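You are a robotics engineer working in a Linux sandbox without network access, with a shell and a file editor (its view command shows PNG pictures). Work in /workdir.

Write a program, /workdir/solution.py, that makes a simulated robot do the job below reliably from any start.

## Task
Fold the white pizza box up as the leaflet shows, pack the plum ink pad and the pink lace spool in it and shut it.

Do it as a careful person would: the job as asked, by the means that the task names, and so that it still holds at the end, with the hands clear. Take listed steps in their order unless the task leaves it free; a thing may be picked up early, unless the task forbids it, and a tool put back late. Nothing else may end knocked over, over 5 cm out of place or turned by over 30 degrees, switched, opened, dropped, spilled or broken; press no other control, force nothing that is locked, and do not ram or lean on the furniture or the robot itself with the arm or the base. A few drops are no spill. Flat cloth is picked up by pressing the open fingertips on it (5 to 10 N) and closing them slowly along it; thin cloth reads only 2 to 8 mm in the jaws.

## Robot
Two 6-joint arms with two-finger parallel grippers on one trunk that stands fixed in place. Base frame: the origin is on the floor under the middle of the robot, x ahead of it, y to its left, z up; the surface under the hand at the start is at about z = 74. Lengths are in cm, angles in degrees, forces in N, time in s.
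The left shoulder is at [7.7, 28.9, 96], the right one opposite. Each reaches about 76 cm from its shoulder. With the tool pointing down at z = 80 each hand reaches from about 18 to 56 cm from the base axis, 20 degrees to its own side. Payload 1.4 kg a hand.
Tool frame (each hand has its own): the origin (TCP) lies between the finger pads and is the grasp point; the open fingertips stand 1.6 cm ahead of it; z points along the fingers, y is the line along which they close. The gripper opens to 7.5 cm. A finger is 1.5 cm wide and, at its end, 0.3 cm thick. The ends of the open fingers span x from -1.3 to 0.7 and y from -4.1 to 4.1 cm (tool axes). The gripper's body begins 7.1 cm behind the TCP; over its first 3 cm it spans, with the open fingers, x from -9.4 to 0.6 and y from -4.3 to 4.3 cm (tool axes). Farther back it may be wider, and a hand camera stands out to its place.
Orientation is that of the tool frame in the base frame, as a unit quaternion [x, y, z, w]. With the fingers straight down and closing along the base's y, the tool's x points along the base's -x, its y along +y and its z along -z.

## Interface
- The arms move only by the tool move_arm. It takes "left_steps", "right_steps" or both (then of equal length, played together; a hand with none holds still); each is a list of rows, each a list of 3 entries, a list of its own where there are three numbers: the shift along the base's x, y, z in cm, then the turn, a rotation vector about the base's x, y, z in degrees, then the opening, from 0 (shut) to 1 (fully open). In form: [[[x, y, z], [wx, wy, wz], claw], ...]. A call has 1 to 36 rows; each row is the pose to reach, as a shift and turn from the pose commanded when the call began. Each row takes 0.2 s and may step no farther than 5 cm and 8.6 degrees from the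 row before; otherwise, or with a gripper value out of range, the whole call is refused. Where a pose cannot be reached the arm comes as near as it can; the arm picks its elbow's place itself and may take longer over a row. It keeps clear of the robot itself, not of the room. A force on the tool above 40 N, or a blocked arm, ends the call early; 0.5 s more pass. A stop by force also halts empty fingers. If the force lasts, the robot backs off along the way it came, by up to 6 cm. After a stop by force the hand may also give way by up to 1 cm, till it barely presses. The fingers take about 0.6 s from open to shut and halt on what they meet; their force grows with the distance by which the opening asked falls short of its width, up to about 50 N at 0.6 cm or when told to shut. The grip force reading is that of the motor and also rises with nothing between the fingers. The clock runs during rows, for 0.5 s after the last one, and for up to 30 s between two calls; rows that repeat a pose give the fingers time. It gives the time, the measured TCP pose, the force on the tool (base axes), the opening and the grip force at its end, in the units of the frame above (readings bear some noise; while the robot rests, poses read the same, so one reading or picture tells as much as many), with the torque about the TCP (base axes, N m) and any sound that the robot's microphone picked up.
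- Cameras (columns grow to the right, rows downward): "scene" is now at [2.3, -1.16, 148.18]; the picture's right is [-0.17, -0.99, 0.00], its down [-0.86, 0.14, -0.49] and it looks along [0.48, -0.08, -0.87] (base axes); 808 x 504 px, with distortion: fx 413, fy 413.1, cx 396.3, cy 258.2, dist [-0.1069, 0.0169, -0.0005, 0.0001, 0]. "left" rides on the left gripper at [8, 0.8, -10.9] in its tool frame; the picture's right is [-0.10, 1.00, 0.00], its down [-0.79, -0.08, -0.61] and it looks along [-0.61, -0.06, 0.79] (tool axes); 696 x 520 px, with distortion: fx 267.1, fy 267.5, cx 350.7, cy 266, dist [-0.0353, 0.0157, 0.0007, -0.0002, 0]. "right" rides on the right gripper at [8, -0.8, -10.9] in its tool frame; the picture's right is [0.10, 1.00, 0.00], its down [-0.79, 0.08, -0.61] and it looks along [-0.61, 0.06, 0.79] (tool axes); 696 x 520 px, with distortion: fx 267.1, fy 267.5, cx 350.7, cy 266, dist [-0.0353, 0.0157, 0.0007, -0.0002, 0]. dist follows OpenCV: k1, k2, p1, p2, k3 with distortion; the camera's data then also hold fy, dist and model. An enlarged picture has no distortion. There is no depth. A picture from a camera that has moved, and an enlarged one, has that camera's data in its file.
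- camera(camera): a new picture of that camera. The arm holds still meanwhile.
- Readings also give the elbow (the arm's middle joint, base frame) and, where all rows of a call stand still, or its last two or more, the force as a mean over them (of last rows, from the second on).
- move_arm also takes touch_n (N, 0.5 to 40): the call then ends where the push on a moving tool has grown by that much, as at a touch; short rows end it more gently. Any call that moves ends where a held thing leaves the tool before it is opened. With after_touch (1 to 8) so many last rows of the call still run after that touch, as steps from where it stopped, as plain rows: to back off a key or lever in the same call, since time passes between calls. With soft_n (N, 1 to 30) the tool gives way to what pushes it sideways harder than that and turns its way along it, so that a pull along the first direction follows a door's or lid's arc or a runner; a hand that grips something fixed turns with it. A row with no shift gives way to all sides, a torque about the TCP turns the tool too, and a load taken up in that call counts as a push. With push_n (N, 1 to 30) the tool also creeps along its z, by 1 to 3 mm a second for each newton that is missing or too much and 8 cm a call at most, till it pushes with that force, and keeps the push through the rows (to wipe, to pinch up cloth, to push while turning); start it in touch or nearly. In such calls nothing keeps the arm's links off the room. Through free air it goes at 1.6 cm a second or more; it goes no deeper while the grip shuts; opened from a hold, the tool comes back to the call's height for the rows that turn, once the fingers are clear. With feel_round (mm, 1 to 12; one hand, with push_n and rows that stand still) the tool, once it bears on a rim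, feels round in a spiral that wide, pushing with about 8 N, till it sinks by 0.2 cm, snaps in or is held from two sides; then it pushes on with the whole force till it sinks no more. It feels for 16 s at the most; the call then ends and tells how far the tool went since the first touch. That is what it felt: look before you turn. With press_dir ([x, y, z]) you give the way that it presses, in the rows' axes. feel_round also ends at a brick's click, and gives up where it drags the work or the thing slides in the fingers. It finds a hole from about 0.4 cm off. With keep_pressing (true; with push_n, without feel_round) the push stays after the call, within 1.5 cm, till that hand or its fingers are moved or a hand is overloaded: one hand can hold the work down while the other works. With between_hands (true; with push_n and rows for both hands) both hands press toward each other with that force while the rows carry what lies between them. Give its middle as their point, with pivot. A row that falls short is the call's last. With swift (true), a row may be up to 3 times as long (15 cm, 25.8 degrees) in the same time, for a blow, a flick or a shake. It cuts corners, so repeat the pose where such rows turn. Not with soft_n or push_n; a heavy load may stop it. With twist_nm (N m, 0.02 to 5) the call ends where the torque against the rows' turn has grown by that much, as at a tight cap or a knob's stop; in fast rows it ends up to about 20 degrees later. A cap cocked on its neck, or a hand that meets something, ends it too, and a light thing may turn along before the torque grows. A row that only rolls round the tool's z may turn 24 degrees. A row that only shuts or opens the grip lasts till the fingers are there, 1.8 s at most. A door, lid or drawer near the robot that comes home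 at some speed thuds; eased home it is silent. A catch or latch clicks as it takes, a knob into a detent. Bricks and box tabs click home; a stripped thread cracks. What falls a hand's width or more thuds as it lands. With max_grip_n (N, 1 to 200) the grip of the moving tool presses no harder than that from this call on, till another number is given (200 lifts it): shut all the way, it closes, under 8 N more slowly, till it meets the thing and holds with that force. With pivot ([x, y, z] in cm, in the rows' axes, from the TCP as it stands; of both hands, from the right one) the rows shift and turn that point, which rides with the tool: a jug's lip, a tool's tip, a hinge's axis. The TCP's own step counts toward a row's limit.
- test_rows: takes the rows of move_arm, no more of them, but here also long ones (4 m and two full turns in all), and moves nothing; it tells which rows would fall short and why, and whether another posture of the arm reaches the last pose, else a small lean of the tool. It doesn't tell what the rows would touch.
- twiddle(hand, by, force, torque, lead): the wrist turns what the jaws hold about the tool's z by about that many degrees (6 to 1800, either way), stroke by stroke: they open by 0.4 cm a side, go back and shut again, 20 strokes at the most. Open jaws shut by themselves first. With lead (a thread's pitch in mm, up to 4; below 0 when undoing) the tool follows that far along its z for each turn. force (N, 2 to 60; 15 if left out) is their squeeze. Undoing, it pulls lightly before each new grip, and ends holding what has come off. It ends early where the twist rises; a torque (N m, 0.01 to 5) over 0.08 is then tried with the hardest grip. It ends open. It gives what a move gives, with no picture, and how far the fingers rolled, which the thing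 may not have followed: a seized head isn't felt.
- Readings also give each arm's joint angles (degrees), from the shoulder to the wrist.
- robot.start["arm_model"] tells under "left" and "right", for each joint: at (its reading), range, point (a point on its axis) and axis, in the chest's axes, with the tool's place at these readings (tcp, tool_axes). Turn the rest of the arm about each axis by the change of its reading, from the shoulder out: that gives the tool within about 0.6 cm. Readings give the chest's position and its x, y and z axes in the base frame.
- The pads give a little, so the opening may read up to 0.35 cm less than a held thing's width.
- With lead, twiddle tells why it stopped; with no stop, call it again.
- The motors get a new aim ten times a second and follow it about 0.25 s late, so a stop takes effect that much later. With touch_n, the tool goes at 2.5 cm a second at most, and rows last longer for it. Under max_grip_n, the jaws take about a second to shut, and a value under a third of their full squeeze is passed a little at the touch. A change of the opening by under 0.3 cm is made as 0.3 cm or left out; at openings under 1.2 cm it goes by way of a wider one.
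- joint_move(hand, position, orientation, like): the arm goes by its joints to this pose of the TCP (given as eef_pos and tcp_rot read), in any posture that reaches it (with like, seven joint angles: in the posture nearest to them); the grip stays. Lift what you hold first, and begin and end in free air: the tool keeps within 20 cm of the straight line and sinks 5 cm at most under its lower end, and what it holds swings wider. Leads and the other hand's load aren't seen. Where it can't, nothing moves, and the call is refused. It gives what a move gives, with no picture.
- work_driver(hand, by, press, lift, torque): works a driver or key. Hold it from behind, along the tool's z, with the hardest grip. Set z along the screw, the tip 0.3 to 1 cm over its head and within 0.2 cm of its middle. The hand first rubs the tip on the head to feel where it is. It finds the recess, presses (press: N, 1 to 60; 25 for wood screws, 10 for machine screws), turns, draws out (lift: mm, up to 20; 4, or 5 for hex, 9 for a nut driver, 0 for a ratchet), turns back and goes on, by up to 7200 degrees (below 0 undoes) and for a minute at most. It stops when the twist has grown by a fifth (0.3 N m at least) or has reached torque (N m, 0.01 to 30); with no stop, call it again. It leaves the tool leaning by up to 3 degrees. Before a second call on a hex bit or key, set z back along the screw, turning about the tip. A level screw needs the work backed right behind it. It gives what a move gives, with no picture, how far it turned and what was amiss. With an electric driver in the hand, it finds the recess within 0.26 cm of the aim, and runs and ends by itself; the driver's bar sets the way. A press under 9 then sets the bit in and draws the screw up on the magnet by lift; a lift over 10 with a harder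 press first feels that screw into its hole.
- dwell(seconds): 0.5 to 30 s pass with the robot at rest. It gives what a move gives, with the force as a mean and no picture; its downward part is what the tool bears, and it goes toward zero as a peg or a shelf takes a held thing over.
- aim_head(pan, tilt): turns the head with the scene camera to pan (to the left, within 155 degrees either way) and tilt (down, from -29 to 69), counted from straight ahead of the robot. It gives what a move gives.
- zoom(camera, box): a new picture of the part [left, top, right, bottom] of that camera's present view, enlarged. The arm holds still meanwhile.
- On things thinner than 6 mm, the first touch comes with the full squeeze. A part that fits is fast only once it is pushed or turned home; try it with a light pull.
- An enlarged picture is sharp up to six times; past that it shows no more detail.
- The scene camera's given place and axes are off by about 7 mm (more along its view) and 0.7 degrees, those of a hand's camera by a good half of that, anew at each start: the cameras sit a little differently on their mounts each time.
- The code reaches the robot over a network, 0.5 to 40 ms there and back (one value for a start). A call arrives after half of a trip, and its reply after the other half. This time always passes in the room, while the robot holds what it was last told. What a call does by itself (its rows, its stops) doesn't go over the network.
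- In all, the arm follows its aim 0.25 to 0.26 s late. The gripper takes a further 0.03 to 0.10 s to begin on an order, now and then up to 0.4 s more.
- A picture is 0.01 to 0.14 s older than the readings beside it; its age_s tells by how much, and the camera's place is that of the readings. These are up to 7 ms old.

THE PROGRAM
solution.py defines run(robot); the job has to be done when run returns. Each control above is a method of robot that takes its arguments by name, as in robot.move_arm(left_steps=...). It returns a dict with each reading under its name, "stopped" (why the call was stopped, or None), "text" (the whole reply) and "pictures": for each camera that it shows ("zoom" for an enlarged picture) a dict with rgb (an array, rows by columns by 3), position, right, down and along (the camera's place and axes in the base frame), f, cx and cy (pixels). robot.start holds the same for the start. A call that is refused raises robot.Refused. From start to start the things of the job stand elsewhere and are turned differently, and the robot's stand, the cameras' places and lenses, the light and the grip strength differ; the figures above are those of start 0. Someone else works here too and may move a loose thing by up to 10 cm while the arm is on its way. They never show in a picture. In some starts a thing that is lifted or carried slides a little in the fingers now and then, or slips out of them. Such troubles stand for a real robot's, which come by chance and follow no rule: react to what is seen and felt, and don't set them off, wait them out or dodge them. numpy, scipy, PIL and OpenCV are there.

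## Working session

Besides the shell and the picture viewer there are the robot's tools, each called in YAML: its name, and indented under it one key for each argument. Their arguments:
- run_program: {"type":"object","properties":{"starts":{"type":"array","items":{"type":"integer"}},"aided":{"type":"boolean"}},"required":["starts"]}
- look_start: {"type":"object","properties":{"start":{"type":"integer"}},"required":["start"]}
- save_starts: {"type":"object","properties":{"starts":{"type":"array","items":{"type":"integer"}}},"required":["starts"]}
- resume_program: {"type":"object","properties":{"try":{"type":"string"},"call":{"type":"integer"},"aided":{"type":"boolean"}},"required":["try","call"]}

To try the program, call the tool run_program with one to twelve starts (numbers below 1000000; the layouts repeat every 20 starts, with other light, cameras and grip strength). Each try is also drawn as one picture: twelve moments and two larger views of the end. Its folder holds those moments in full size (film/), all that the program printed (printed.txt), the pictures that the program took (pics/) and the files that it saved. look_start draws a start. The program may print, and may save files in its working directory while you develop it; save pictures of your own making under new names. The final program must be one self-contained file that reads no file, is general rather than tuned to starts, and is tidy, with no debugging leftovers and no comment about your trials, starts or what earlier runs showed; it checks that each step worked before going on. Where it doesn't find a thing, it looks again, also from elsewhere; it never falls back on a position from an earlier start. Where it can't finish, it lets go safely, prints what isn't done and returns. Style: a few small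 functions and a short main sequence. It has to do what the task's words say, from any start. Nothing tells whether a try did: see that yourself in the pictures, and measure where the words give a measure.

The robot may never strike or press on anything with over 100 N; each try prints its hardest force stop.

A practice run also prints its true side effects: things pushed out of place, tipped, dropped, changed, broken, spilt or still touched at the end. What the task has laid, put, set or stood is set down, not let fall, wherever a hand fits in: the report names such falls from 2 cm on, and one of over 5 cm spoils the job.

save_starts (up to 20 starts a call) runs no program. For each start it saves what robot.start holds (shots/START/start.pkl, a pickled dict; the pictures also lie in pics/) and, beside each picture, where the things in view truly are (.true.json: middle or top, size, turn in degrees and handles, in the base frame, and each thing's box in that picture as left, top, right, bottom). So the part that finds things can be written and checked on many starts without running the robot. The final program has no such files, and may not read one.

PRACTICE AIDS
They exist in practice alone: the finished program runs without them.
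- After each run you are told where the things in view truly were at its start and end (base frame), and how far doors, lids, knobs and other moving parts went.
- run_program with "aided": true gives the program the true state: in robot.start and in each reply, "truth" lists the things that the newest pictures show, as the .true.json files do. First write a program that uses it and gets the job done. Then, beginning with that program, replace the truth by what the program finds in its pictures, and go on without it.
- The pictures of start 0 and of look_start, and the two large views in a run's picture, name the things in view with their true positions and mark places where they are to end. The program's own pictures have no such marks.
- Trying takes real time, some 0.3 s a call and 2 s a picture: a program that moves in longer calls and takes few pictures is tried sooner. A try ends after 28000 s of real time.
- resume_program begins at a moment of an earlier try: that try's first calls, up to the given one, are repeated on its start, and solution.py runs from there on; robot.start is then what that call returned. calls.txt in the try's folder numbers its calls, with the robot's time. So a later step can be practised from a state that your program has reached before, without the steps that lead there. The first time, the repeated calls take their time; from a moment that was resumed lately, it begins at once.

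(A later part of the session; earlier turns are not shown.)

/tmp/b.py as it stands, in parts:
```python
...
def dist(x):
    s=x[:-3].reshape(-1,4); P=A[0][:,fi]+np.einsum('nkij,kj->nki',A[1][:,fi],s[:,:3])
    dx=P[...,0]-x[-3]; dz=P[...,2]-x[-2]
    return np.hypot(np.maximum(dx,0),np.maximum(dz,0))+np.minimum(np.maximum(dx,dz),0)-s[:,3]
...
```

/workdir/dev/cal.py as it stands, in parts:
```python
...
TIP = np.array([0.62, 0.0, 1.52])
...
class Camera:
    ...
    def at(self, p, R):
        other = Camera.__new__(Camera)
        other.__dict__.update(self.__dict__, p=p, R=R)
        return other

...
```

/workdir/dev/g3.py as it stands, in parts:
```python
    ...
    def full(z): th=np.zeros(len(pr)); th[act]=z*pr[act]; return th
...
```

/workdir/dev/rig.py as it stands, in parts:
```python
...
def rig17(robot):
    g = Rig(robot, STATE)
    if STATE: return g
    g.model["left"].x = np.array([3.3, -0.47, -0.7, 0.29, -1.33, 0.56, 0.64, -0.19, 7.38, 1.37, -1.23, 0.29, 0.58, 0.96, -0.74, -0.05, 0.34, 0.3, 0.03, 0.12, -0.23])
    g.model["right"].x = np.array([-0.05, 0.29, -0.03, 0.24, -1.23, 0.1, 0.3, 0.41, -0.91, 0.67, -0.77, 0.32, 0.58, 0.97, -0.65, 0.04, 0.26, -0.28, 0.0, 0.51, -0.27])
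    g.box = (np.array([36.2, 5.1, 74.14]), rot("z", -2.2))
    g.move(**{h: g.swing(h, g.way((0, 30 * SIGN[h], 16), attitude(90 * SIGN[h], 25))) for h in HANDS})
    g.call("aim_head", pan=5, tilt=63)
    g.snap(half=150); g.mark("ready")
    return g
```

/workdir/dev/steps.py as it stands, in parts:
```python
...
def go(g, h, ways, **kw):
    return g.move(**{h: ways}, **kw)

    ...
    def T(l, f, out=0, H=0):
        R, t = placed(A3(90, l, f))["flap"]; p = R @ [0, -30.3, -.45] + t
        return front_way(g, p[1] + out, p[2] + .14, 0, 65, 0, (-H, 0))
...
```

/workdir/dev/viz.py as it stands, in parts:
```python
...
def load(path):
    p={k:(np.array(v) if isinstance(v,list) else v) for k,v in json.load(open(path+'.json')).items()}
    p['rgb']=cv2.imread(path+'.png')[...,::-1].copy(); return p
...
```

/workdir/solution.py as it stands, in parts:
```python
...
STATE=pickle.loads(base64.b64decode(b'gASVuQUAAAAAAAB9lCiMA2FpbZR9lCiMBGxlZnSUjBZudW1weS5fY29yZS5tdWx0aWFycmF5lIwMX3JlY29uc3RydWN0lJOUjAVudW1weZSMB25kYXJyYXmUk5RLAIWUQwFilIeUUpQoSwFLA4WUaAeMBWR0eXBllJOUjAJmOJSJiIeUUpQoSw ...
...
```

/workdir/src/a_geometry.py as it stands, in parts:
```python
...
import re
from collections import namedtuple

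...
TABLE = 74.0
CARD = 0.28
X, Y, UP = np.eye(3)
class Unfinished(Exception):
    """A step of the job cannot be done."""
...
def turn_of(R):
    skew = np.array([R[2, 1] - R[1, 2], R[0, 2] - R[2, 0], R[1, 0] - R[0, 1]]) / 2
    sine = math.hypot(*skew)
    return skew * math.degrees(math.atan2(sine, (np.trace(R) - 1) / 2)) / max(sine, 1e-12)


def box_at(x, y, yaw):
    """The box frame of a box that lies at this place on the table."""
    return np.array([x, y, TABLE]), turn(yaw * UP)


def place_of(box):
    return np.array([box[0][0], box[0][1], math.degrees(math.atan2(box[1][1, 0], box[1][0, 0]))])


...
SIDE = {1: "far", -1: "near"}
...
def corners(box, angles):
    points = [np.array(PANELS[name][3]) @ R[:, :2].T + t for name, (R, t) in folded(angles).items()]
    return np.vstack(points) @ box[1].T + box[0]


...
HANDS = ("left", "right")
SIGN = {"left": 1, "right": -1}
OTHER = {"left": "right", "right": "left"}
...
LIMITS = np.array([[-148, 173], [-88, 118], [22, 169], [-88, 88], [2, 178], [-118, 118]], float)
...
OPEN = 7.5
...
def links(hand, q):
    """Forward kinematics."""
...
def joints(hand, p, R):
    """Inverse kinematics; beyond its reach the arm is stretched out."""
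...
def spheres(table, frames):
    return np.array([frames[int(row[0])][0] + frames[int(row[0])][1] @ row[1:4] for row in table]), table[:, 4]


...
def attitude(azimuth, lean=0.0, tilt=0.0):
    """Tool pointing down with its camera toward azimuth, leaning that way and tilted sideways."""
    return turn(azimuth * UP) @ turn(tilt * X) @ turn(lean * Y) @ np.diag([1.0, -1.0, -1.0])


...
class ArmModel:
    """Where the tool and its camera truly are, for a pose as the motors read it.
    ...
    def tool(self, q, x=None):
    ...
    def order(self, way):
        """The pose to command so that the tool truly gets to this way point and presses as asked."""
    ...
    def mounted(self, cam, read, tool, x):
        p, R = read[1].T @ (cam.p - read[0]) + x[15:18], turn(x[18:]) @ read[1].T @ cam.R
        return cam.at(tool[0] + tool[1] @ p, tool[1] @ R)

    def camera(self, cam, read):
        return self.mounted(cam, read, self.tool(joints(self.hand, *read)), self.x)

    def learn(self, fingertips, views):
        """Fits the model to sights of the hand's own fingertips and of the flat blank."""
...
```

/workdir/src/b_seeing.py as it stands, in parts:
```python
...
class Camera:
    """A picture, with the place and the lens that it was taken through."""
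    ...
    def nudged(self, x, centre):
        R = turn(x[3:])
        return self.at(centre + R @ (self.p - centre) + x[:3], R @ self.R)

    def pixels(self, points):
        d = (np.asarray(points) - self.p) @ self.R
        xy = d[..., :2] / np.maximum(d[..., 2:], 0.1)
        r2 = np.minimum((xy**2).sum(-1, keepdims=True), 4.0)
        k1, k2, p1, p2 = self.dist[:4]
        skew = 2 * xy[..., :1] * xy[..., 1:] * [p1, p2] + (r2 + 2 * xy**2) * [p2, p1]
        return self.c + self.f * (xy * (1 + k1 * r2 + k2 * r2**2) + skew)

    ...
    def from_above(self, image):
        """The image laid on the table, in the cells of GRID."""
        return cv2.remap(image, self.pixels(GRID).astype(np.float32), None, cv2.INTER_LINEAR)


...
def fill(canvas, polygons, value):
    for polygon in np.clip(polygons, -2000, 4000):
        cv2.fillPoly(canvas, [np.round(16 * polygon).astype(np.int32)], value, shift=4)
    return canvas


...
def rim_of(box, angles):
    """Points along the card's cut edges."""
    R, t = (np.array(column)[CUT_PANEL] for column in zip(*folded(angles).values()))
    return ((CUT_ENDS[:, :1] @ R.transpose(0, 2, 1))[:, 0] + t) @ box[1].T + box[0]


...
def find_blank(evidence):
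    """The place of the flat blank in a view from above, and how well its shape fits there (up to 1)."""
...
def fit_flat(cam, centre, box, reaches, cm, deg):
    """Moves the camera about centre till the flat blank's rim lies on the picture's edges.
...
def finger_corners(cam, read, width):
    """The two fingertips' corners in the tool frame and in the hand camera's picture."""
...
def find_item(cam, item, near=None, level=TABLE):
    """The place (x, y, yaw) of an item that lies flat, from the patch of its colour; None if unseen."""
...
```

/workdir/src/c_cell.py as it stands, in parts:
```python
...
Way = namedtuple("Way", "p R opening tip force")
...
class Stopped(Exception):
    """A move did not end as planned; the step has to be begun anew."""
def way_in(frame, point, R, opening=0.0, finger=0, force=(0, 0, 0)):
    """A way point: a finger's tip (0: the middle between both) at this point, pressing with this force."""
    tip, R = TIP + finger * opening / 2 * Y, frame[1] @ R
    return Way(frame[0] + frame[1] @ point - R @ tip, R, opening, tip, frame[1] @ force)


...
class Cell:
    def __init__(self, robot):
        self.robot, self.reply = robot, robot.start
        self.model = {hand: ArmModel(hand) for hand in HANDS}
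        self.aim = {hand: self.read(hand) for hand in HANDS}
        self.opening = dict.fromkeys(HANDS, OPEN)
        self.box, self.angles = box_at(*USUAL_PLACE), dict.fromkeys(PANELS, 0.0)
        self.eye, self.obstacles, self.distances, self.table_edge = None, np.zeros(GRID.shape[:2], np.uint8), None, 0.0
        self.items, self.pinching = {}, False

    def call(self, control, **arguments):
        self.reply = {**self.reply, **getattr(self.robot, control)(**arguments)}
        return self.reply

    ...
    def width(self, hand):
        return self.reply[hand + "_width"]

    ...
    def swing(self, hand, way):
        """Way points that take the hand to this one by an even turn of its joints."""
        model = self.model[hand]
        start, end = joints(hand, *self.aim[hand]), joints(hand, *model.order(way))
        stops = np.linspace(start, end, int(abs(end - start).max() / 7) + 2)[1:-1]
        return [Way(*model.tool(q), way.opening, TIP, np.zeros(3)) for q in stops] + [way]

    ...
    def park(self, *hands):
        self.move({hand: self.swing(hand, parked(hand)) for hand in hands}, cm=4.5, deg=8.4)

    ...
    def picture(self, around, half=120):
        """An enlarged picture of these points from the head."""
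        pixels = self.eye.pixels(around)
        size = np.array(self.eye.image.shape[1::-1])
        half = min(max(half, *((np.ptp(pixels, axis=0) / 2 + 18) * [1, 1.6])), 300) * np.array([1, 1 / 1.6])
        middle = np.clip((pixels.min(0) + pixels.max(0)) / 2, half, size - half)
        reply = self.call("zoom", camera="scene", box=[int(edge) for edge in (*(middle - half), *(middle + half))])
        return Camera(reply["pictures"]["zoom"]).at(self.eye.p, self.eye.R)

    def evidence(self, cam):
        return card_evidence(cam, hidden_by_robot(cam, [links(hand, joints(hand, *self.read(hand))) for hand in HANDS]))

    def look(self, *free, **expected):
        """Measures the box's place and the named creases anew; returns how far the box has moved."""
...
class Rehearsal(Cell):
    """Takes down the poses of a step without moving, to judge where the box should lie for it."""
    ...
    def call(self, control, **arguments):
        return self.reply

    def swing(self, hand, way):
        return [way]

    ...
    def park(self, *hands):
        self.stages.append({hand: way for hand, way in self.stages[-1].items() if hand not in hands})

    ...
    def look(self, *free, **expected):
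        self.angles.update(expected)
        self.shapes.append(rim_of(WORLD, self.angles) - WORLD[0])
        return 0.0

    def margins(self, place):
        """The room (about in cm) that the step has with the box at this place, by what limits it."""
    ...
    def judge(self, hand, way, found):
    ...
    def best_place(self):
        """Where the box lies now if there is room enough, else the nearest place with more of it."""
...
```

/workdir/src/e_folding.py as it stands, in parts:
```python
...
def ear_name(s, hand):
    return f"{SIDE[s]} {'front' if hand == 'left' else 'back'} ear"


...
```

```bash
cd /workdir && cat > src/d_survey.py <<'E'


# ---------------------------------------------------------------- getting to know the room and the arms

# Poses of the left hand for looking at the blank: x and y from its middle, height, azimuth, lean, tilt.
VIEWS = ((-6, 4, 16, 180, -10, 0), (-6, 12, 10, 150, 0, 15), (0, 10, 8, 95, 15, 0), (2, 6, 8, 90, 25, -20), (-8, 6, 8, 90, 20, 15),
         (-6, -4, 8, 120, 5, -10), (-4, 10, 8, 180, 15, 30), (-2, 14, 10, 180, 0, 50), (-2, -2, 8, 225, 5, 0), (-4, -6, 8, 180, 10, -20))


def survey(cell):
    """Finds the blank and takes it as the measure of where the head's camera truly is."""
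    cell.park(*HANDS)
    for pan, tilt in ((5, 63), (0, 68), (18, 56), (-18, 56)):
        cell.call("aim_head", pan=pan, tilt=tilt)
        cell.eye = Camera(cell.call("camera", camera="scene")["pictures"]["scene"])
        place, fit = find_blank(cell.eye.from_above(cell.evidence(cell.eye)))
        if fit > 0.55:
            break
    else:
        raise Unfinished("the flat box is not in sight")
    cell.box = box_at(*place)
    map_table(cell)
    cell.look()
    cam, _, _ = fit_flat(cell.picture(corners(cell.box, {})), cell.box[0], cell.box, (8, 4, 2, 2), 0.8, 0.8)
    cell.eye = cell.eye.at(cam.p, cam.R)
    cell.table_edge = corners(cell.box, {})[:, 0].min()
    map_table(cell)


def map_table(cell):
    """Maps the white things that stand beyond the blank, and where the table is bare."""
    white = cell.eye.from_above(cell.evidence(cell.eye))
    red, green, _ = cell.eye.from_above(cell.eye.image).transpose(2, 0, 1) + 1
    outline = (FACES @ cell.box[1].T + cell.box[0] - GRID[0, 0])[..., 1::-1] / CELL
    blank = cv2.dilate(fill(np.zeros(white.shape, np.uint8), outline, 1), np.ones((5, 5))) > 0
    beyond = (GRID[..., 0] > cell.box[0][0] + 8) & ~blank & (white > 0)
    cell.obstacles = cv2.morphologyEx(cv2.morphologyEx(beyond.astype(np.uint8), cv2.MORPH_CLOSE, np.ones((3, 3))), cv2.MORPH_OPEN, np.ones((17, 17)))
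    cell.distances = CELL * (cv2.distanceTransform(1 - cell.obstacles, cv2.DIST_L2, 5) - cv2.distanceTransform(cell.obstacles, cv2.DIST_L2, 5))
    wood = (white < 0) & (red / green < np.median((red / green)[white < 0]) + 0.08)
    cell.bare = CELL * cv2.distanceTransform(cv2.medianBlur((wood | blank).astype(np.uint8), 3), cv2.DIST_L2, 5)


def sight_of_blank(cell, hand, cam, read, reaches):
    """What a picture from the hand tells of its camera's true place; None if the blank's rim is not found."""
    model, q = cell.model[hand], joints(hand, *read)
    centre = model.tool(q)[0]
    seen, firmness, hits = fit_flat(model.camera(cam, read), centre, cell.box, reaches, reaches[0] / 12, reaches[0] / 6)
    spread = np.linalg.inv(firmness + 1e-3 * np.eye(6)) + np.diag(np.repeat([0.08, 0.12], 3) ** 2)
    return (cam, read, q, seen, centre, np.linalg.cholesky(np.linalg.inv(spread)).T) if hits > 40 else None


def calibrate(cell, hand):
    """Learns how far the arm's readings are off by looking at the flat blank from several sides."""
    model, s = cell.model[hand], SIGN[hand]
    middle = np.array([np.clip(cell.box[0][0], 37, 44), cell.box[0][1] / 2 - 3 + 3 * (s > 0), 0])
    pictures, fingertips, sights, lags = [], [], [], []
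    for x, y, w, azimuth, lean, tilt in VIEWS:
        way = way_in(WORLD, middle + (x, s * y, w), attitude(s * azimuth, lean, s * tilt), OPEN)
        cell.go(hand, cell.swing(hand, way) + [way] * 2, cm=4.5, deg=8.4)
        cam, read = Camera(cell.call("camera", camera=hand)["pictures"][hand]), cell.read(hand)
        pictures.append((cam, read))
        lags.append(joints(hand, *read) - joints(hand, *cell.aim[hand]))
        tips = finger_corners(cam, read, cell.width(hand))
        fingertips += [(cam, read, *tips)] if tips else []
        sights += filter(None, [sight_of_blank(cell, hand, cam, read, (50, 30, 16, 8, 4, 2)[min(2 * len(sights), 2):])])
        model.learn(fingertips, sights)
    cell.park(hand)
    sights = list(filter(None, (sight_of_blank(cell, hand, cam, read, (8, 4, 2)) for cam, read in pictures)))
    misfit = model.learn(fingertips, sights)
    model.droop = np.median(lags, axis=0)
    return cell.look() < 0.3 and len(sights) > len(VIEWS) // 2 and np.median(abs(misfit)) < 1.5
E
cat > src/f_packing.py <<'E'


# ---------------------------------------------------------------- the items

SPOTS = {PAD.name: (2.6, 1.9), SPOOL.name: (-2.6, -4.3)}
GRIP_HEIGHT = 0.4


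def in_tray(cell, place):
    return abs((np.array([*place[:2], TABLE]) - cell.box[0]) @ cell.box[1]).max() < 7


def hand_view(cell, hand):
    cam = Camera(cell.call("camera", camera=hand)["pictures"][hand])
    return cell.model[hand].camera(cam, cell.read(hand))


def locate(cell, item):
    """Looks for an item on its side of the table, then all over it, then from the hands."""
    def area(*sides):
        return cell.picture(np.array([(x, y, TABLE) for x in (22, 62) for y in sides]))

    s = SIGN[item.hand]
    for view in (lambda: area(12 * s, 52 * s), lambda: area(-22, 22), lambda: hand_view(cell, item.hand),
                 lambda: area(-12 * s, -52 * s), lambda: hand_view(cell, OTHER[item.hand])):
        place = find_item(view(), item)
        if place is not None:
            cell.items[item.name] = (item, place)
            return place
    raise Stopped(f"the {item.name} is not in sight")


def over_item(cell, item, place, w, opening):
    """The hand upright over an item's middle, its fingertips w above the table."""
    def margin(way):
        q = joints(item.hand, *cell.model[item.hand].order(way))
        return min(np.minimum(q - LIMITS[:, 0], LIMITS[:, 1] - q).min(), 12)

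    turns = (0, 180) if item is PAD else (0, 30, 60)
    azimuths = [(place[2] + 90) % 180 - 90 + 90 * SIGN[item.hand] if item is PAD else 90 * SIGN[item.hand]]
    options = [attitude(azimuths[0] + SIGN[item.hand] * more, 0, tilt) for tilt in (0, 5, -5, 10, -10) for more in turns]
    R = max(options, key=lambda R: margin(way_in(WORLD, (*place[:2], 1), R)))
    return way_in(WORLD, np.array([*place[:2], w]) + 0.9 * R[:, 0], R, opening)


def pick(cell, item):
    hand, place = item.hand, locate(cell, item)
    for _ in range(4):
        cell.go(hand, cell.swing(hand, over_item(cell, item, place, 8, OPEN)))
        cell.go(hand, [over_item(cell, item, place, 4.5, OPEN)] * 2)
        before, place = place, find_item(hand_view(cell, hand), item, place)
        if place is None:
            raise Stopped(f"the {item.name} is gone")
        if math.dist(place[:2], before[:2]) < 1.5:
            break
    cell.go(hand, [over_item(cell, item, place, w, OPEN) for w in (3, GRIP_HEIGHT, GRIP_HEIGHT)], cm=1)
    cell.go(hand, [over_item(cell, item, place, GRIP_HEIGHT, 0)] * 7, max_grip_n=14)
    check_grip(cell, item)
    del cell.items[item.name]
    return place


def check_grip(cell, item):
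    if abs(cell.width(item.hand) - item.width) > 0.8:
        raise Stopped(f"the {item.name} is not in the fingers")


def low_route(cell, stops):
    """Points (x, y, height) along these stops, just high enough to clear the box and the other item."""
    points = np.vstack([np.linspace(a, b, int(math.dist(a, b) / 1.5) + 2) for a, b in zip(stops, stops[1:])])
    tops = np.vstack([rim_of(cell.box, cell.angles), *([*place[:2], TABLE + item.height] for item, place in cell.items.values())])
    near = np.linalg.norm(points[:, None] - tops[:, :2], axis=2) < 6.5
    return np.column_stack([points, np.where(near, tops[:, 2] - TABLE, 0).max(1) + 1.3])


def bring(cell, item, start, stops, end, level):
    """Carries the item that is held from start by the stops to end, and sets it down there."""
    hand, first, last = item.hand, over_item(cell, item, start, GRIP_HEIGHT, 0), over_item(cell, item, end, GRIP_HEIGHT + level, 0)
    route = low_route(cell, [start[:2], *stops, end[:2]])
    turns = np.linspace(joints(hand, first.p, first.R)[5], joints(hand, last.p, last.R)[5], len(route))
    ways = []
    for (x, y, w), share, roll in zip(route, np.linspace(0, 1, len(route)), turns):
        q = joints(hand, first.p + (x - start[0], y - start[1], 0), first.R)
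        R = links(hand, np.r_[q[:5], roll]).R if share < 1 else last.R
        ways.append(way_in(WORLD, np.array([x, y, w + GRIP_HEIGHT]) + 0.9 * R[:, 0], R))
    cell.go(hand, ways, cm=2)
    check_grip(cell, item)
    cell.go(hand, [last._replace(p=last.p + 0.8 * UP)], cm=1.5)
    check_grip(cell, item)
    cell.go(hand, [last._replace(force=-3 * UP)] * 2, cm=0.4)
    cell.go(hand, [last._replace(opening=item.width + 1.3)] * 4 + [last._replace(p=last.p + 9 * UP, opening=item.width + 1.3)], cm=1.5)
    cell.park(hand)


def put_aside(cell, item):
    """Moves an item that lies where the blank is to be folded to a bare spot beside that."""
    start, s = pick(cell, item), SIGN[item.hand]
    x, y = GRID[..., 0], GRID[..., 1]
    merit = np.minimum(cell.bare, 6) - 0.03 * abs(x - start[0]) - abs(s * y - 35) / 4 - 9 * ((x > 52) | (x < cell.table_edge + 4) | (x < 28))
    end = np.array([*GRID[np.unravel_index(merit.argmax(), merit.shape)][:2], 0])
    bring(cell, item, start, [], end, 0)


def pack(cell, item):
    def on_table(u, v):
        return (cell.box[0] + cell.box[1] @ (u, v, 0))[:2]

    start = pick(cell, item)
    stops = [on_table(-15.5, v) for v in (-24, -6)] if ((start[:2] - cell.box[0][:2]) @ cell.box[1][:2, 1]) < -15 else []
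    bring(cell, item, start, stops, np.array([*on_table(*SPOTS[item.name]), place_of(cell.box)[2]]), CARD)
E
cat > src/g_main.py <<'E'


# ---------------------------------------------------------------- the job

Step = namedtuple("Step", "what act limits")


def tray_steps():
    for s, side in SIDE.items():
        yield Step(f"lift the {side} side", partial(lift_side, s=s), {side: (9, 125)})
        yield Step(f"stand the {side} side up", partial(raise_side, s=s), {side: (77, 100)})
    for hand in HANDS:
        for s in SIDE:
            yield Step(f"fold the {ear_name(s, hand)} in", partial(fold_ear, s=s, hand=hand), {ear_name(s, hand): (74, 110)})
    yield Step("lift the front", lift_front, {"top": (10, 125)})
    yield Step("raise the front wall", raise_front, {"front": (30, 125)})
    yield Step("lock the inner wall", roll_front, {"front": (84, 96), "inner": (70, 125)})


def lid_steps():
    yield Step("raise the back wall", raise_back, {"back": (30, 100)})
    for s in (-1, 1):
        yield Step(f"fold the {SIDE[s]} wing in", partial(fold_wing, s=s), {SIDE[s] + " wing": (83, 110)})
    yield Step("fold the flap in", fold_flap, {"flap": (50, 100)})
E
cat > dev/load.py <<'E'
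"""exec this to get the final program's names (offline work)"""
import sys,pickle,json,glob,time
_src=''.join(open(f).read() for f in sorted(glob.glob('/workdir/src/*.py')))
open('/tmp/all.py','w').write(_src)
exec(compile(_src,'/tmp/all.py','exec'))
np.set_printoptions(precision=2,suppress=True,linewidth=200)
class Dummy:
    start=pickle.load(open('/workdir/shots/17/start.pkl','rb'))
def states():
    """(step, angles before) through the job"""
    c=Cell(Dummy()); c.distances=np.full(GRID.shape[:2],50.0); out=[]
    for st in [*tray_steps(),*lid_steps(),Step('shut',shut,{})]:
        out.append((st,dict(c.angles)))
        r=Rehearsal(c,partial(st.act,attempt=0)); c.angles=r.angles
        if 'lift the front' in st.what: c.angles['front']=3
    return out
E
sed -i 's/^from collections import namedtuple/from collections import namedtuple\nfrom functools import partial/' src/a_geometry.py
cat > /tmp/t3.py <<'E'
exec(open('/workdir/dev/load.py').read())
c=Cell(Dummy()); c.distances=np.full(GRID.shape[:2],50.0)
for st,ang in states():
    c.angles=ang; t=time.time(); r=Rehearsal(c,partial(st.act,attempt=0)); t1=time.time()
    m=r.margins(USUAL_PLACE); t2=time.time(); b=r.best_place()
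    f=lambda m:' '.join(f'{k[:2]}{v:5.1f}' for k,v in m.items() if k not in('table','things'))
    print(f'{st.what:28s}',len(r.stages),f(m),'|',b,f(r.margins(b)),f'{t2-t1:.2f} {time.time()-t2:.1f}')
E
python3 /tmp/t3.py
```

```text
lift the far side            19 jo  4.1 tr 10.5 ar  3.2 | [40.  6.  0.] jo  4.1 tr 10.5 ar  3.2 0.03 0.1
stand the far side up        18 jo  4.2 tr 10.5 ar  7.5 | [40.  6.  0.] jo  4.2 tr 10.5 ar  7.5 0.03 0.1
lift the near side           19 jo  6.4 tr  5.9 ar -1.0 | [46.7 -0.9  0. ] jo  2.6 tr 12.6 ar  0.3 0.03 1.4
stand the near side up       18 jo  6.2 tr  3.8 ar  2.5 | [40.  6.  0.] jo  6.2 tr  3.8 ar  2.5 0.03 0.1
fold the far front ear in    23 jo  8.2 tr 13.5 ar  0.7 | [40.  6.  0.] jo  8.2 tr 13.5 ar  0.7 0.04 0.8
fold the near front ear in   21 jo  5.9 tr  8.8 ar  1.5 | [40.  6.  0.] jo  5.9 tr  8.8 ar  1.5 0.03 0.1
fold the far back ear in     23 jo  3.2 tr 13.6 ar -0.3 | [40.  6.  0.] jo  3.2 tr 13.6 ar -0.3 0.03 0.8
fold the near back ear in    21 jo  4.4 tr  8.7 ar  1.3 | [40.  6.  0.] jo  4.4 tr  8.7 ar  1.3 0.03 0.7
lift the front               18 jo  5.4 tr  8.7 ar  7.5 | [40.  6.  0.] jo  5.4 tr  8.7 ar  7.5 0.03 0.1
raise the front wall         20 jo  5.9 tr  9.0 ar  0.8 | [40.  6.  0.] jo  5.9 tr  9.0 ar  0.8 0.03 0.7
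lock the inner wall          27 jo  6.1 tr  7.4 ar  2.3 | [40.  6.  0.] jo  6.1 tr  7.4 ar  2.3 0.05 0.1
raise the back wall          21 jo  2.9 tr 10.4 ar  7.8 | [40.  6.  0.] jo  2.9 tr 10.4 ar  7.8 0.04 0.1
fold the near wing in        20 jo -4.7 tr  3.3 ar  9.0 | [43.7 18.3  0. ] jo  3.2 tr  6.1 ar  9.0 0.03 1.8
fold the far wing in         20 jo -5.7 tr 10.5 ar  8.3 | [ 46.   15.  -10.5] jo -1.2 tr 18.2 ar  9.0 0.03 1.0
fold the flap in             15 jo  5.0 tr 10.0 ar  1.5 | [40.  6.  0.] jo  5.0 tr 10.0 ar  1.5 0.02 0.0
shut                         26 jo  5.3 tr 11.0 ar  5.9 | [40.  6.  0.] jo  5.3 tr 11.0 ar  5.9 0.07 0.1
```

```bash
cd /workdir && cat > /tmp/t4.py <<'E'
exec(open('/workdir/dev/load.py').read())
c=Cell(Dummy()); c.distances=np.full(GRID.shape[:2],50.0)
work={h:[] for h in HANDS}
for st,ang in states():
    c.angles=ang; c.box=box_at(*{'fold the near wing in':(44,8,-8),'fold the far wing in':(39,8,-28)}.get(st.what,USUAL_PLACE)); r=Rehearsal(c,partial(st.act,attempt=0))
    for h in HANDS:
        W={id(s[h]):s[h] for s in r.stages if h in s}
        work[h]+=[joints(h,w.p,w.R) for w in W.values() if w.p[2]<81 or 'wing' in st.what]
rng=np.random.default_rng(0)
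S=ArmModel.SPREAD; E=np.eye(21)
def tipJ(m,q):
    f=lambda x:(lambda p,R:p+R@TIP)(*m.tool(q,x))
    return np.column_stack([(f(m.MEAN+1e-3*S*e)-f(m.MEAN))/1e-3 for e in E])
h='left'; m=c.model[h]
G=0
for hh in HANDS:
    Q=np.array(work[hh]); print(hh,Q.min(0),Q.max(0))
    for q in Q[::2]: J=tipJ(m,q); G=G+J.T@np.diag([1,1,2])@J
G/=sum(len(w[::2]) for w in work.values())
cam0=Camera(Dummy.start['pictures']['left']); read0=c.read('left')
def info(view,boxp):
    x,y,w,az,lean,tilt=view; box=box_at(*boxp)
    middle=np.array([np.clip(boxp[0],37,44),boxp[1]/2,0])
    way=way_in(WORLD,middle+(x,y,w),attitude(az,lean,tilt),OPEN); q=joints(h,way.p,way.R)
    found={k:[] for k in('joints','trunk','things')}; r=Rehearsal.__new__(Rehearsal); r.__dict__.update(c.__dict__); r.judge(h,way,found)
    cs_,rs=spheres(HAND_SPHERES,links(h,q).frames)
    far=(cs_[:,0]+rs-.45*(cs_[:,2]-74)).max()-middle[0]
    if found['joints'][0]<3 or found['trunk'][0]<4 or far>6: return None
    tool=m.tool(q); cam=m.mounted(cam0,read0,tool,m.MEAN); centre=tool[0]
    P=(RIM_ENDS.mean(1))@box[1].T+box[0]; N=RIM_NORMAL@box[1].T; px=cam.pixels(P)
    ok=(px[:,0]>5)&(px[:,0]<690)&(px[:,1]>5)&(px[:,1]<515)&((P-cam.p)@cam.R[:,2]>.45*np.linalg.norm(P-cam.p,axis=1))&~((px[:,1]>250)&(abs(px[:,0]-350)<40+(px[:,1]-250)*1.1+70))
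    if ok.sum()<50: return np.zeros((21,21))
    P,N=P[ok],N[ok]; out=(cam.pixels(P+.05*np.cross(UP,N))-cam.pixels(P))[:,::-1]*[1,-1]; out/=np.linalg.norm(out,axis=1,keepdims=True)
    J=np.column_stack([((cam.nudged(1e-3*e,centre).pixels(P)-cam.pixels(P))*out).sum(1)/1e-3 for e in np.eye(6)])
    spread=np.linalg.inv(J.T@J/4+1e-3*np.eye(6))+np.diag(np.repeat([.08,.12],3)**2)
    def res(x):
        now=m.mounted(cam0,read0,m.tool(q,x),x); R=now.R@cam.R.T
        return np.r_[now.p-centre-R@(cam.p-centre),turn_of(R)]
    A=np.column_stack([res(m.MEAN+1e-3*S*e)/1e-3 for e in E])
    return A.T@np.linalg.inv(spread)@A
tips=TIP+np.outer([-1,1],3.87*Y); f=lambda x:m.mounted(cam0,read0,(np.zeros(3),np.eye(3)),x).pixels(tips).ravel()
A=np.column_stack([(f(m.MEAN+1e-3*S*e)-f(m.MEAN))/1e-3 for e in E]); I0=np.eye(21)+A.T@A*4
boxes=[(28,2,10),(41,3,0),(48,10,10),(36,-11,-20)]
def cost(Is): return np.mean([np.sqrt(np.trace(G@np.linalg.inv(I))) for I in Is])
cur=[[info(v,b) for b in boxes] for v in VIEWS]; print([[None if i is None else int(i.any()) for i in x] for x in cur])
print('present',cost([I0+sum(x[k] for x in cur if x[k] is not None) for k in range(4)]))
C=[]
for _ in range(900):
    v=(rng.integers(-5,3)*2,rng.integers(-6,9)*2,8,rng.integers(5,16)*15,rng.integers(-2,8)*5,rng.integers(-5,6)*10)
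    v=(v[0],v[1],8+int(abs(v[5])/15),*v[3:])
    x=[info(v,b) for b in boxes]
    if all(i is not None for i in x): C.append((v,x))
print(len(C))
Is=[I0+i for i in cur[0]]
for n in range(13):
    k=min(range(len(C)),key=lambda k:cost([a+b for a,b in zip(Is,C[k][1])])); v,x=C.pop(k); Is=[a+b for a,b in zip(Is,x)]
    print(tuple(map(int,v)),[int(i.any()) for i in x],round(cost(Is),3))
E
timeout 550 python3 /tmp/t4.py
```

```text
left [ -6.55  17.54  56.77  -9.56  25.25 -75.77] [ 36.94  62.   131.42  52.13 109.73  85.75]
right [ -26.97  -32.02   44.77  -30.08   17.74 -108.38] [ 55.96  67.27 160.88  72.85 109.98 104.78]
[[1, None, None, None], [1, 1, 1, 1], [1, 1, 1, 1], [1, 1, 1, 1], [1, 1, 1, 1], [1, 1, 1, 1], [1, 1, 1, 1], [1, 1, 1, 1], [1, 1, 1, 1], [None, None, None, None]]
present 0.16131711864396842
426Traceback (most recent call last):
  File "/tmp/t4.py", line 54, in <module>
    Is=[I0+i for i in cur[0]]
        ~~^~
TypeError: unsupported operand type(s) for +: 'float' and 'NoneType'
```

```bash
cd /workdir && sed -i 's/^Is=\[I0+i for i in cur\[0\]\]/Is=[I0+info((-2,8,14,180,-10,0),b) for b in boxes]/' /tmp/t4.py && timeout 550 python3 /tmp/t4.py | tail -14
```

```text
left [ -6.55  17.54  56.77  -9.56  25.25 -75.77] [ 36.94  62.   131.42  52.13 109.73  85.75]
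right [ -26.97  -32.02   44.77  -30.08   17.74 -108.38] [ 55.96  67.27 160.88  72.85 109.98 104.78]
[[1, None, None, None], [1, 1, 1, 1], [1, 1, 1, 1], [1, 1, 1, 1], [1, 1, 1, 1], [1, 1, 1, 1], [1, 1, 1, 1], [1, 1, 1, 1], [1, 1, 1, 1], [None, None, None, None]]
present 0.16131711864396842
426Traceback (most recent call last):
  File "/tmp/t4.py", line 54, in <module>
    Is=[I0+info((-2,8,14,180,-10,0),b) for b in boxes]
        ~~^~~~~~~~~~~~~~~~~~~~~~~~~~~~
TypeError: unsupported operand type(s) for +: 'float' and 'NoneType'
```

```bash
cd /workdir && sed -i 's/^Is=\[I0+info.*/Is=[I0+i for i in cur[1]]; print([[info(v,b) is not None for b in boxes] for v in((-4,8,14,170,0,0),(-6,8,13,170,-5,0),(-6,6,12,160,-10,0))])/' /tmp/t4.py && timeout 550 python3 /tmp/t4.py | tail -14
```

```text
[[True, True, True, True], [True, True, True, True], [True, True, True, True]]
(-8, 8, 8, 120, 35, -10) [1, 1, 1, 1] 0.375
(-2, -12, 10, 105, 35, 30) [1, 1, 1, 1] 0.251
(2, 16, 11, 180, 5, 50) [1, 1, 1, 1] 0.191
(-2, 0, 11, 225, -5, 50) [1, 1, 1, 1] 0.163
(0, 8, 8, 225, 20, -10) [1, 1, 1, 1] 0.145
(-2, 8, 11, 75, 0, -50) [1, 1, 1, 1] 0.135
(0, 12, 8, 75, 35, 10) [1, 1, 1, 1] 0.126
(-10, -10, 8, 225, 5, 0) [1, 1, 1, 1] 0.118
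(2, 10, 11, 180, 30, 50) [1, 1, 1, 1] 0.113
(-10, -8, 9, 75, 35, -20) [1, 1, 1, 1] 0.108
(0, 10, 8, 210, 35, 10) [1, 1, 1, 1] 0.104
(0, 14, 11, 150, 20, 50) [1, 1, 1, 1] 0.1
(4, -12, 8, 75, 30, -10) [1, 1, 1, 1] 0.097
```

```bash
cd /workdir && python3 - <<'E'
p='src/d_survey.py'; s=open(p).read()
a=s.index('VIEWS = '); b=s.index('def survey')
s=s[:a]+'''VIEWS = ((-6, 8, 13, 170, -5, 0), (-6, 12, 10, 150, 0, 15), (-8, 8, 8, 120, 35, -10), (0, 12, 8, 82, 35, 10), (-2, 8, 11, 82, 0, -45),
         (-10, -8, 9, 82, 35, -20), (2, -10, 8, 82, 30, -10), (-2, -12, 10, 105, 35, 30), (0, 14, 11, 150, 20, 50), (2, 16, 11, 180, 5, 50),
         (0, 10, 8, 210, 35, 10), (0, 8, 8, 225, 20, -10), (-2, 0, 11, 225, -5, 45), (-8, -10, 8, 220, 5, 0))


'''+s[b:]
s=s.replace('''        cell.go(hand, cell.swing(hand, way) + [way] * 2, cm=4.5, deg=8.4)
''','''        with suppress(Stopped):
            cell.go(hand, cell.swing(hand, way) + [way] * 2, cm=4.5, deg=8.4)
''')
open(p,'w').write(s)
p='src/a_geometry.py'; s=open(p).read()
s=s.replace("from functools","from contextlib import suppress\nfrom functools")
open(p,'w').write(s)
p='src/c_cell.py'; s=open(p).read()
s=s.replace("self.items, self.pinching = {}, False","self.bare, self.items, self.pinching = None, {}, False")
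open(p,'w').write(s)
E
cat >> src/g_main.py <<'E'


def withdraw(cell):
    """Lets go of whatever the hands hold and takes them away, the right one first."""
    cell.pinching = False
    for hand in HANDS[::-1]:
        p, R = cell.model[hand].tool(joints(hand, *cell.read(hand)))
        here = Way(p + 0.2 * UP, R, cell.width(hand), TIP, np.zeros(3))
        loose = here._replace(opening=min(here.opening + 2, OPEN))
        back = loose._replace(p=p - 7 * R[:, 2] + UP)
        if p[2] < TABLE + 20:
            with suppress(Stopped):
                cell.go(hand, [here, loose, loose, loose, back, back._replace(p=np.r_[back.p[:2], max(back.p[2], TABLE + 14)])], cm=2)
        with suppress(Stopped):
            cell.park(hand)


def is_done(cell, step):
    return all(low <= cell.angles[name] <= high for name, (low, high) in step.limits.items())


def achieve(cell, step, shift):
    """Brings the box to where the arms have room for a step, and does it till it is seen to be done."""
    for attempt in range(4):
        if is_done(cell, step):
            return
        act = partial(step.act, attempt=attempt)
        try:
            place = Rehearsal(cell, act).best_place()
            if abs(place - place_of(cell.box)).max() > 0.1:
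                shift(cell, place)
            act(cell)
        except Stopped:
            withdraw(cell)
            with suppress(Stopped):
                cell.look(*step.limits)
    if not is_done(cell, step):
        raise Unfinished(step.what)
E
cat > dev/debug.py <<'E'


# ================================================================ DEV LAYER
import pickle, base64, zlib, time, signal
np.set_printoptions(precision=2, suppress=True, linewidth=200)
NAMES = {"left side": "far", "right side": "near", "left front ear": "far front ear", "right front ear": "near front ear", "left back ear": "far back ear", "right back ear": "near back ear", "front wall": "front", "wall top": "top", "inner wall": "inner", "back wall": "back", "lid": "lid", "lid flap": "flap", "left lid wing": "far wing", "right lid wing": "near wing"}
SHORT = lambda n: n if " " not in n else "".join(w[0] for w in n.split())
class DBG: calls = 0; log = []; marks = {}; told = {}; verbose = 0; lines = []; looks = []
def say(*a, level=0):
    s = re.sub(r"\[ +", "[", re.sub(" +", " ", " ".join(map(str, a))))
    DBG.lines.append(s)
    if level <= DBG.verbose: print(s)
def truth(cell):
    t = cell.reply.get("truth") or []
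    return {x["name"].replace("white pizza box ", ""): x for x in (t["things"] if isinstance(t, dict) else t)}
def true_place(cell):
    b = truth(cell).get("white pizza box")
    return None if not b or "centre" not in b else np.array([*b["centre"][:2], (b["yaw"] + 360) % 360 - 180, b["tilt"]])
def true_angles(cell):
    T = truth(cell); return {v: T[k]["now"] for k, v in NAMES.items() if k in T and "now" in T[k]}
_call = Cell.call
def call(self, control, **k):
    r = _call(self, control, **k); DBG.calls += 1
    A = true_angles(self); ch = {n: a for n, a in A.items() if abs(a - DBG.told.get(n, 0)) >= 1.5}; DBG.told.update(ch)
    import traceback
    where = "<".join(f.name for f in traceback.extract_stack()[::-1] if f.name not in ("call", "play", "move", "go", "<module>", "<lambda>", "run", "achieve", "_achieve", "look_")and "solution" in f.filename)[:40]
    DBG.log.append((DBG.calls, control, where, dict(self.aim), {a: b for a, b in r.items() if a not in ("pictures", "arm_model")}))
    heard = [l for l in r["text"].split("\n") if "heard" in l]
    if control == "move_arm":
        s = f"#{DBG.calls} {where}"
        for h in HANDS:
            if h + "_steps" in k and self.read(h)[0][2] < 90: s += f" {h[0].upper()}{self.box[1].T @ (self.model[h].tool(joints(h, *self.read(h)))[0] - self.box[0])}|{np.linalg.norm(r[h + '_wrist_force']):.0f} w{self.width(h):.1f}"
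        say(s, true_place(self), *(f"{SHORT(n)}={a:.0f}" for n, a in ch.items()), *heard, level=2)
    if r["stopped"] or "out of reach" in r["text"]: say(f"#{DBG.calls} {where} STOP", (r["stopped"] or "")[:110], [l[:150] for l in r["text"].split("\n") if "out of reach" in l], level=1 if "left the tool" in (r["stopped"] or "") else 0)
    return r
Cell.call = call
_fit = fit_box
def fit_box(*a):
    out = _fit(*a); DBG.fit = out[2]; DBG.looks.append((DBG.calls, a[0].p, a[0].R, a[3:], out)); return out
_look = Cell.look
def look_(self, *free, **expected):
    try: return _look(self, *free, **expected)
    finally:
        A, tp = true_angles(self), true_place(self)
        say(f"#{DBG.calls} look", np.round(place_of(self.box), 1), "" if tp is None else np.round(place_of(self.box) - tp[:3], 1), f"fit {DBG.fit:.2f}", *(f"{SHORT(n)}={self.angles[n]:.0f}" + (f"/{A[n]:.0f}" if n in A else "") for n in (*free, *expected)), level=1)
Cell.look = look_
_touch = Cell.touch
def touch(self, hand, way):
    z = self.model[hand].x[2]; _touch(self, hand, way); say(f"touch {hand} {self.model[hand].x[2] - z:.2f}", level=1)
Cell.touch = touch
def mark(cell, tag):
    d = {k: v for k, v in cell.__dict__.items() if k not in ("robot", "reply", "model", "eye", "items")}
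    d.update(x={h: (m.x, m.droop) for h, m in cell.model.items()}, eye={**cell.eye.__dict__, "image": None}, items={n: p for n, (_, p) in cell.items.items()}, calls=DBG.calls)
    DBG.marks[tag] = zlib.compress(pickle.dumps(d)); say("MARK", tag, DBG.calls, level=1)
def restore(cell, blob):
    d = pickle.loads(zlib.decompress(blob))
    for h, (x, droop) in d.pop("x").items(): cell.model[h].x, cell.model[h].droop = x, droop
    cell.eye = Camera.__new__(Camera); cell.eye.__dict__.update(d.pop("eye"), image=np.zeros((504, 808, 3), np.float32))
    cell.items = {n: (PAD if n == PAD.name else SPOOL, p) for n, p in d.pop("items").items()}
    DBG.calls = d.pop("calls"); cell.__dict__.update(d)
    return cell
def flush():
    pickle.dump(DBG.marks, open("marks.pkl", "wb")); pickle.dump((DBG.log, DBG.looks), open("log.pkl", "wb")); open("trace.txt", "w").write("\n".join(DBG.lines))
_Stopped_init = Stopped.__init__
def _stopped(self, *a): _Stopped_init(self, *a); say("Stopped:", str(a[0])[:60])
Stopped.__init__ = _stopped
def run(robot):
    import resource; resource.setrlimit(resource.RLIMIT_CPU, (1500, 1500))
    DBG.calls = 0; DBG.log = []; DBG.marks = {}; DBG.told = {}; DBG.lines = []; DBG.looks = []
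    cell = Cell(robot); t = time.time()
    if STATE: restore(cell, base64.b64decode(STATE))
    try: experiment(cell)
    except (Unfinished, Stopped) as why: say("ENDED:", why)
    finally: say(f"calls {DBG.calls} real {time.time() - t:.0f}s"); flush()
E
cat > dev/b.py <<'E'
#!/usr/bin/env python3
"""b.py exp.py [rundir tag]: src + dev layer + experiment -> solution.py"""
import sys,glob,pickle,base64,zlib
src=''.join(open(f).read() for f in sorted(glob.glob('/workdir/src/*.py')))+open('/workdir/dev/debug.py').read()
state=None
if len(sys.argv)>2:
    blob=pickle.load(open(glob.glob(f'/workdir/runs/{sys.argv[2]}')[0]+'/marks.pkl','rb'))[sys.argv[3]]
    state=base64.b64encode(blob); print('resume call',pickle.loads(zlib.decompress(blob))['calls'],len(state))
src+=f'STATE={state!r}\n'+open('/workdir/dev/'+sys.argv[1]).read()
compile(src,'solution.py','exec'); open('/workdir/solution.py','w').write(src)
E
chmod +x dev/b.py
cat > dev/x1.py <<'E'
def experiment(cell):
    survey(cell); say("box", place_of(cell.box), true_place(cell), "edge", round(cell.table_edge, 1))
    for item in (PAD, SPOOL):
        with suppress(Stopped):
            p = locate(cell, item); t = truth(cell).get(item.name); say(item.name[:4], p, t and p[:2] - t["centre"][:2])
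    for h in HANDS:
        ok = calibrate(cell, h); say(h, ok, np.round(cell.model[h].x[:15], 1), cell.model[h].droop)
    mark(cell, "ready")
E
dev/b.py x1.py
python3 - <<'E'
# smoke test of survey with a stub robot
exec(open('/workdir/dev/load.py').read())
class Stub:
    start=pickle.load(open('/workdir/shots/4/start.pkl','rb')); start['pictures']['zoom']=start['pictures']['scene']
    def __getattr__(s,n): return lambda **k: dict(s.start)
c=Cell(Stub()); t=time.time(); survey(c); print(place_of(c.box),c.table_edge,time.time()-t)
print(locate(c,SPOOL)); t=time.time()
print(calibrate(c,'left'),time.time()-t)
E
```

```text
[42.15 -6.88  0.2 ] 28.66962280427531 0.6962032318115234
[ 52.69 -42.15 -56.55]
True 4.815052270889282
```

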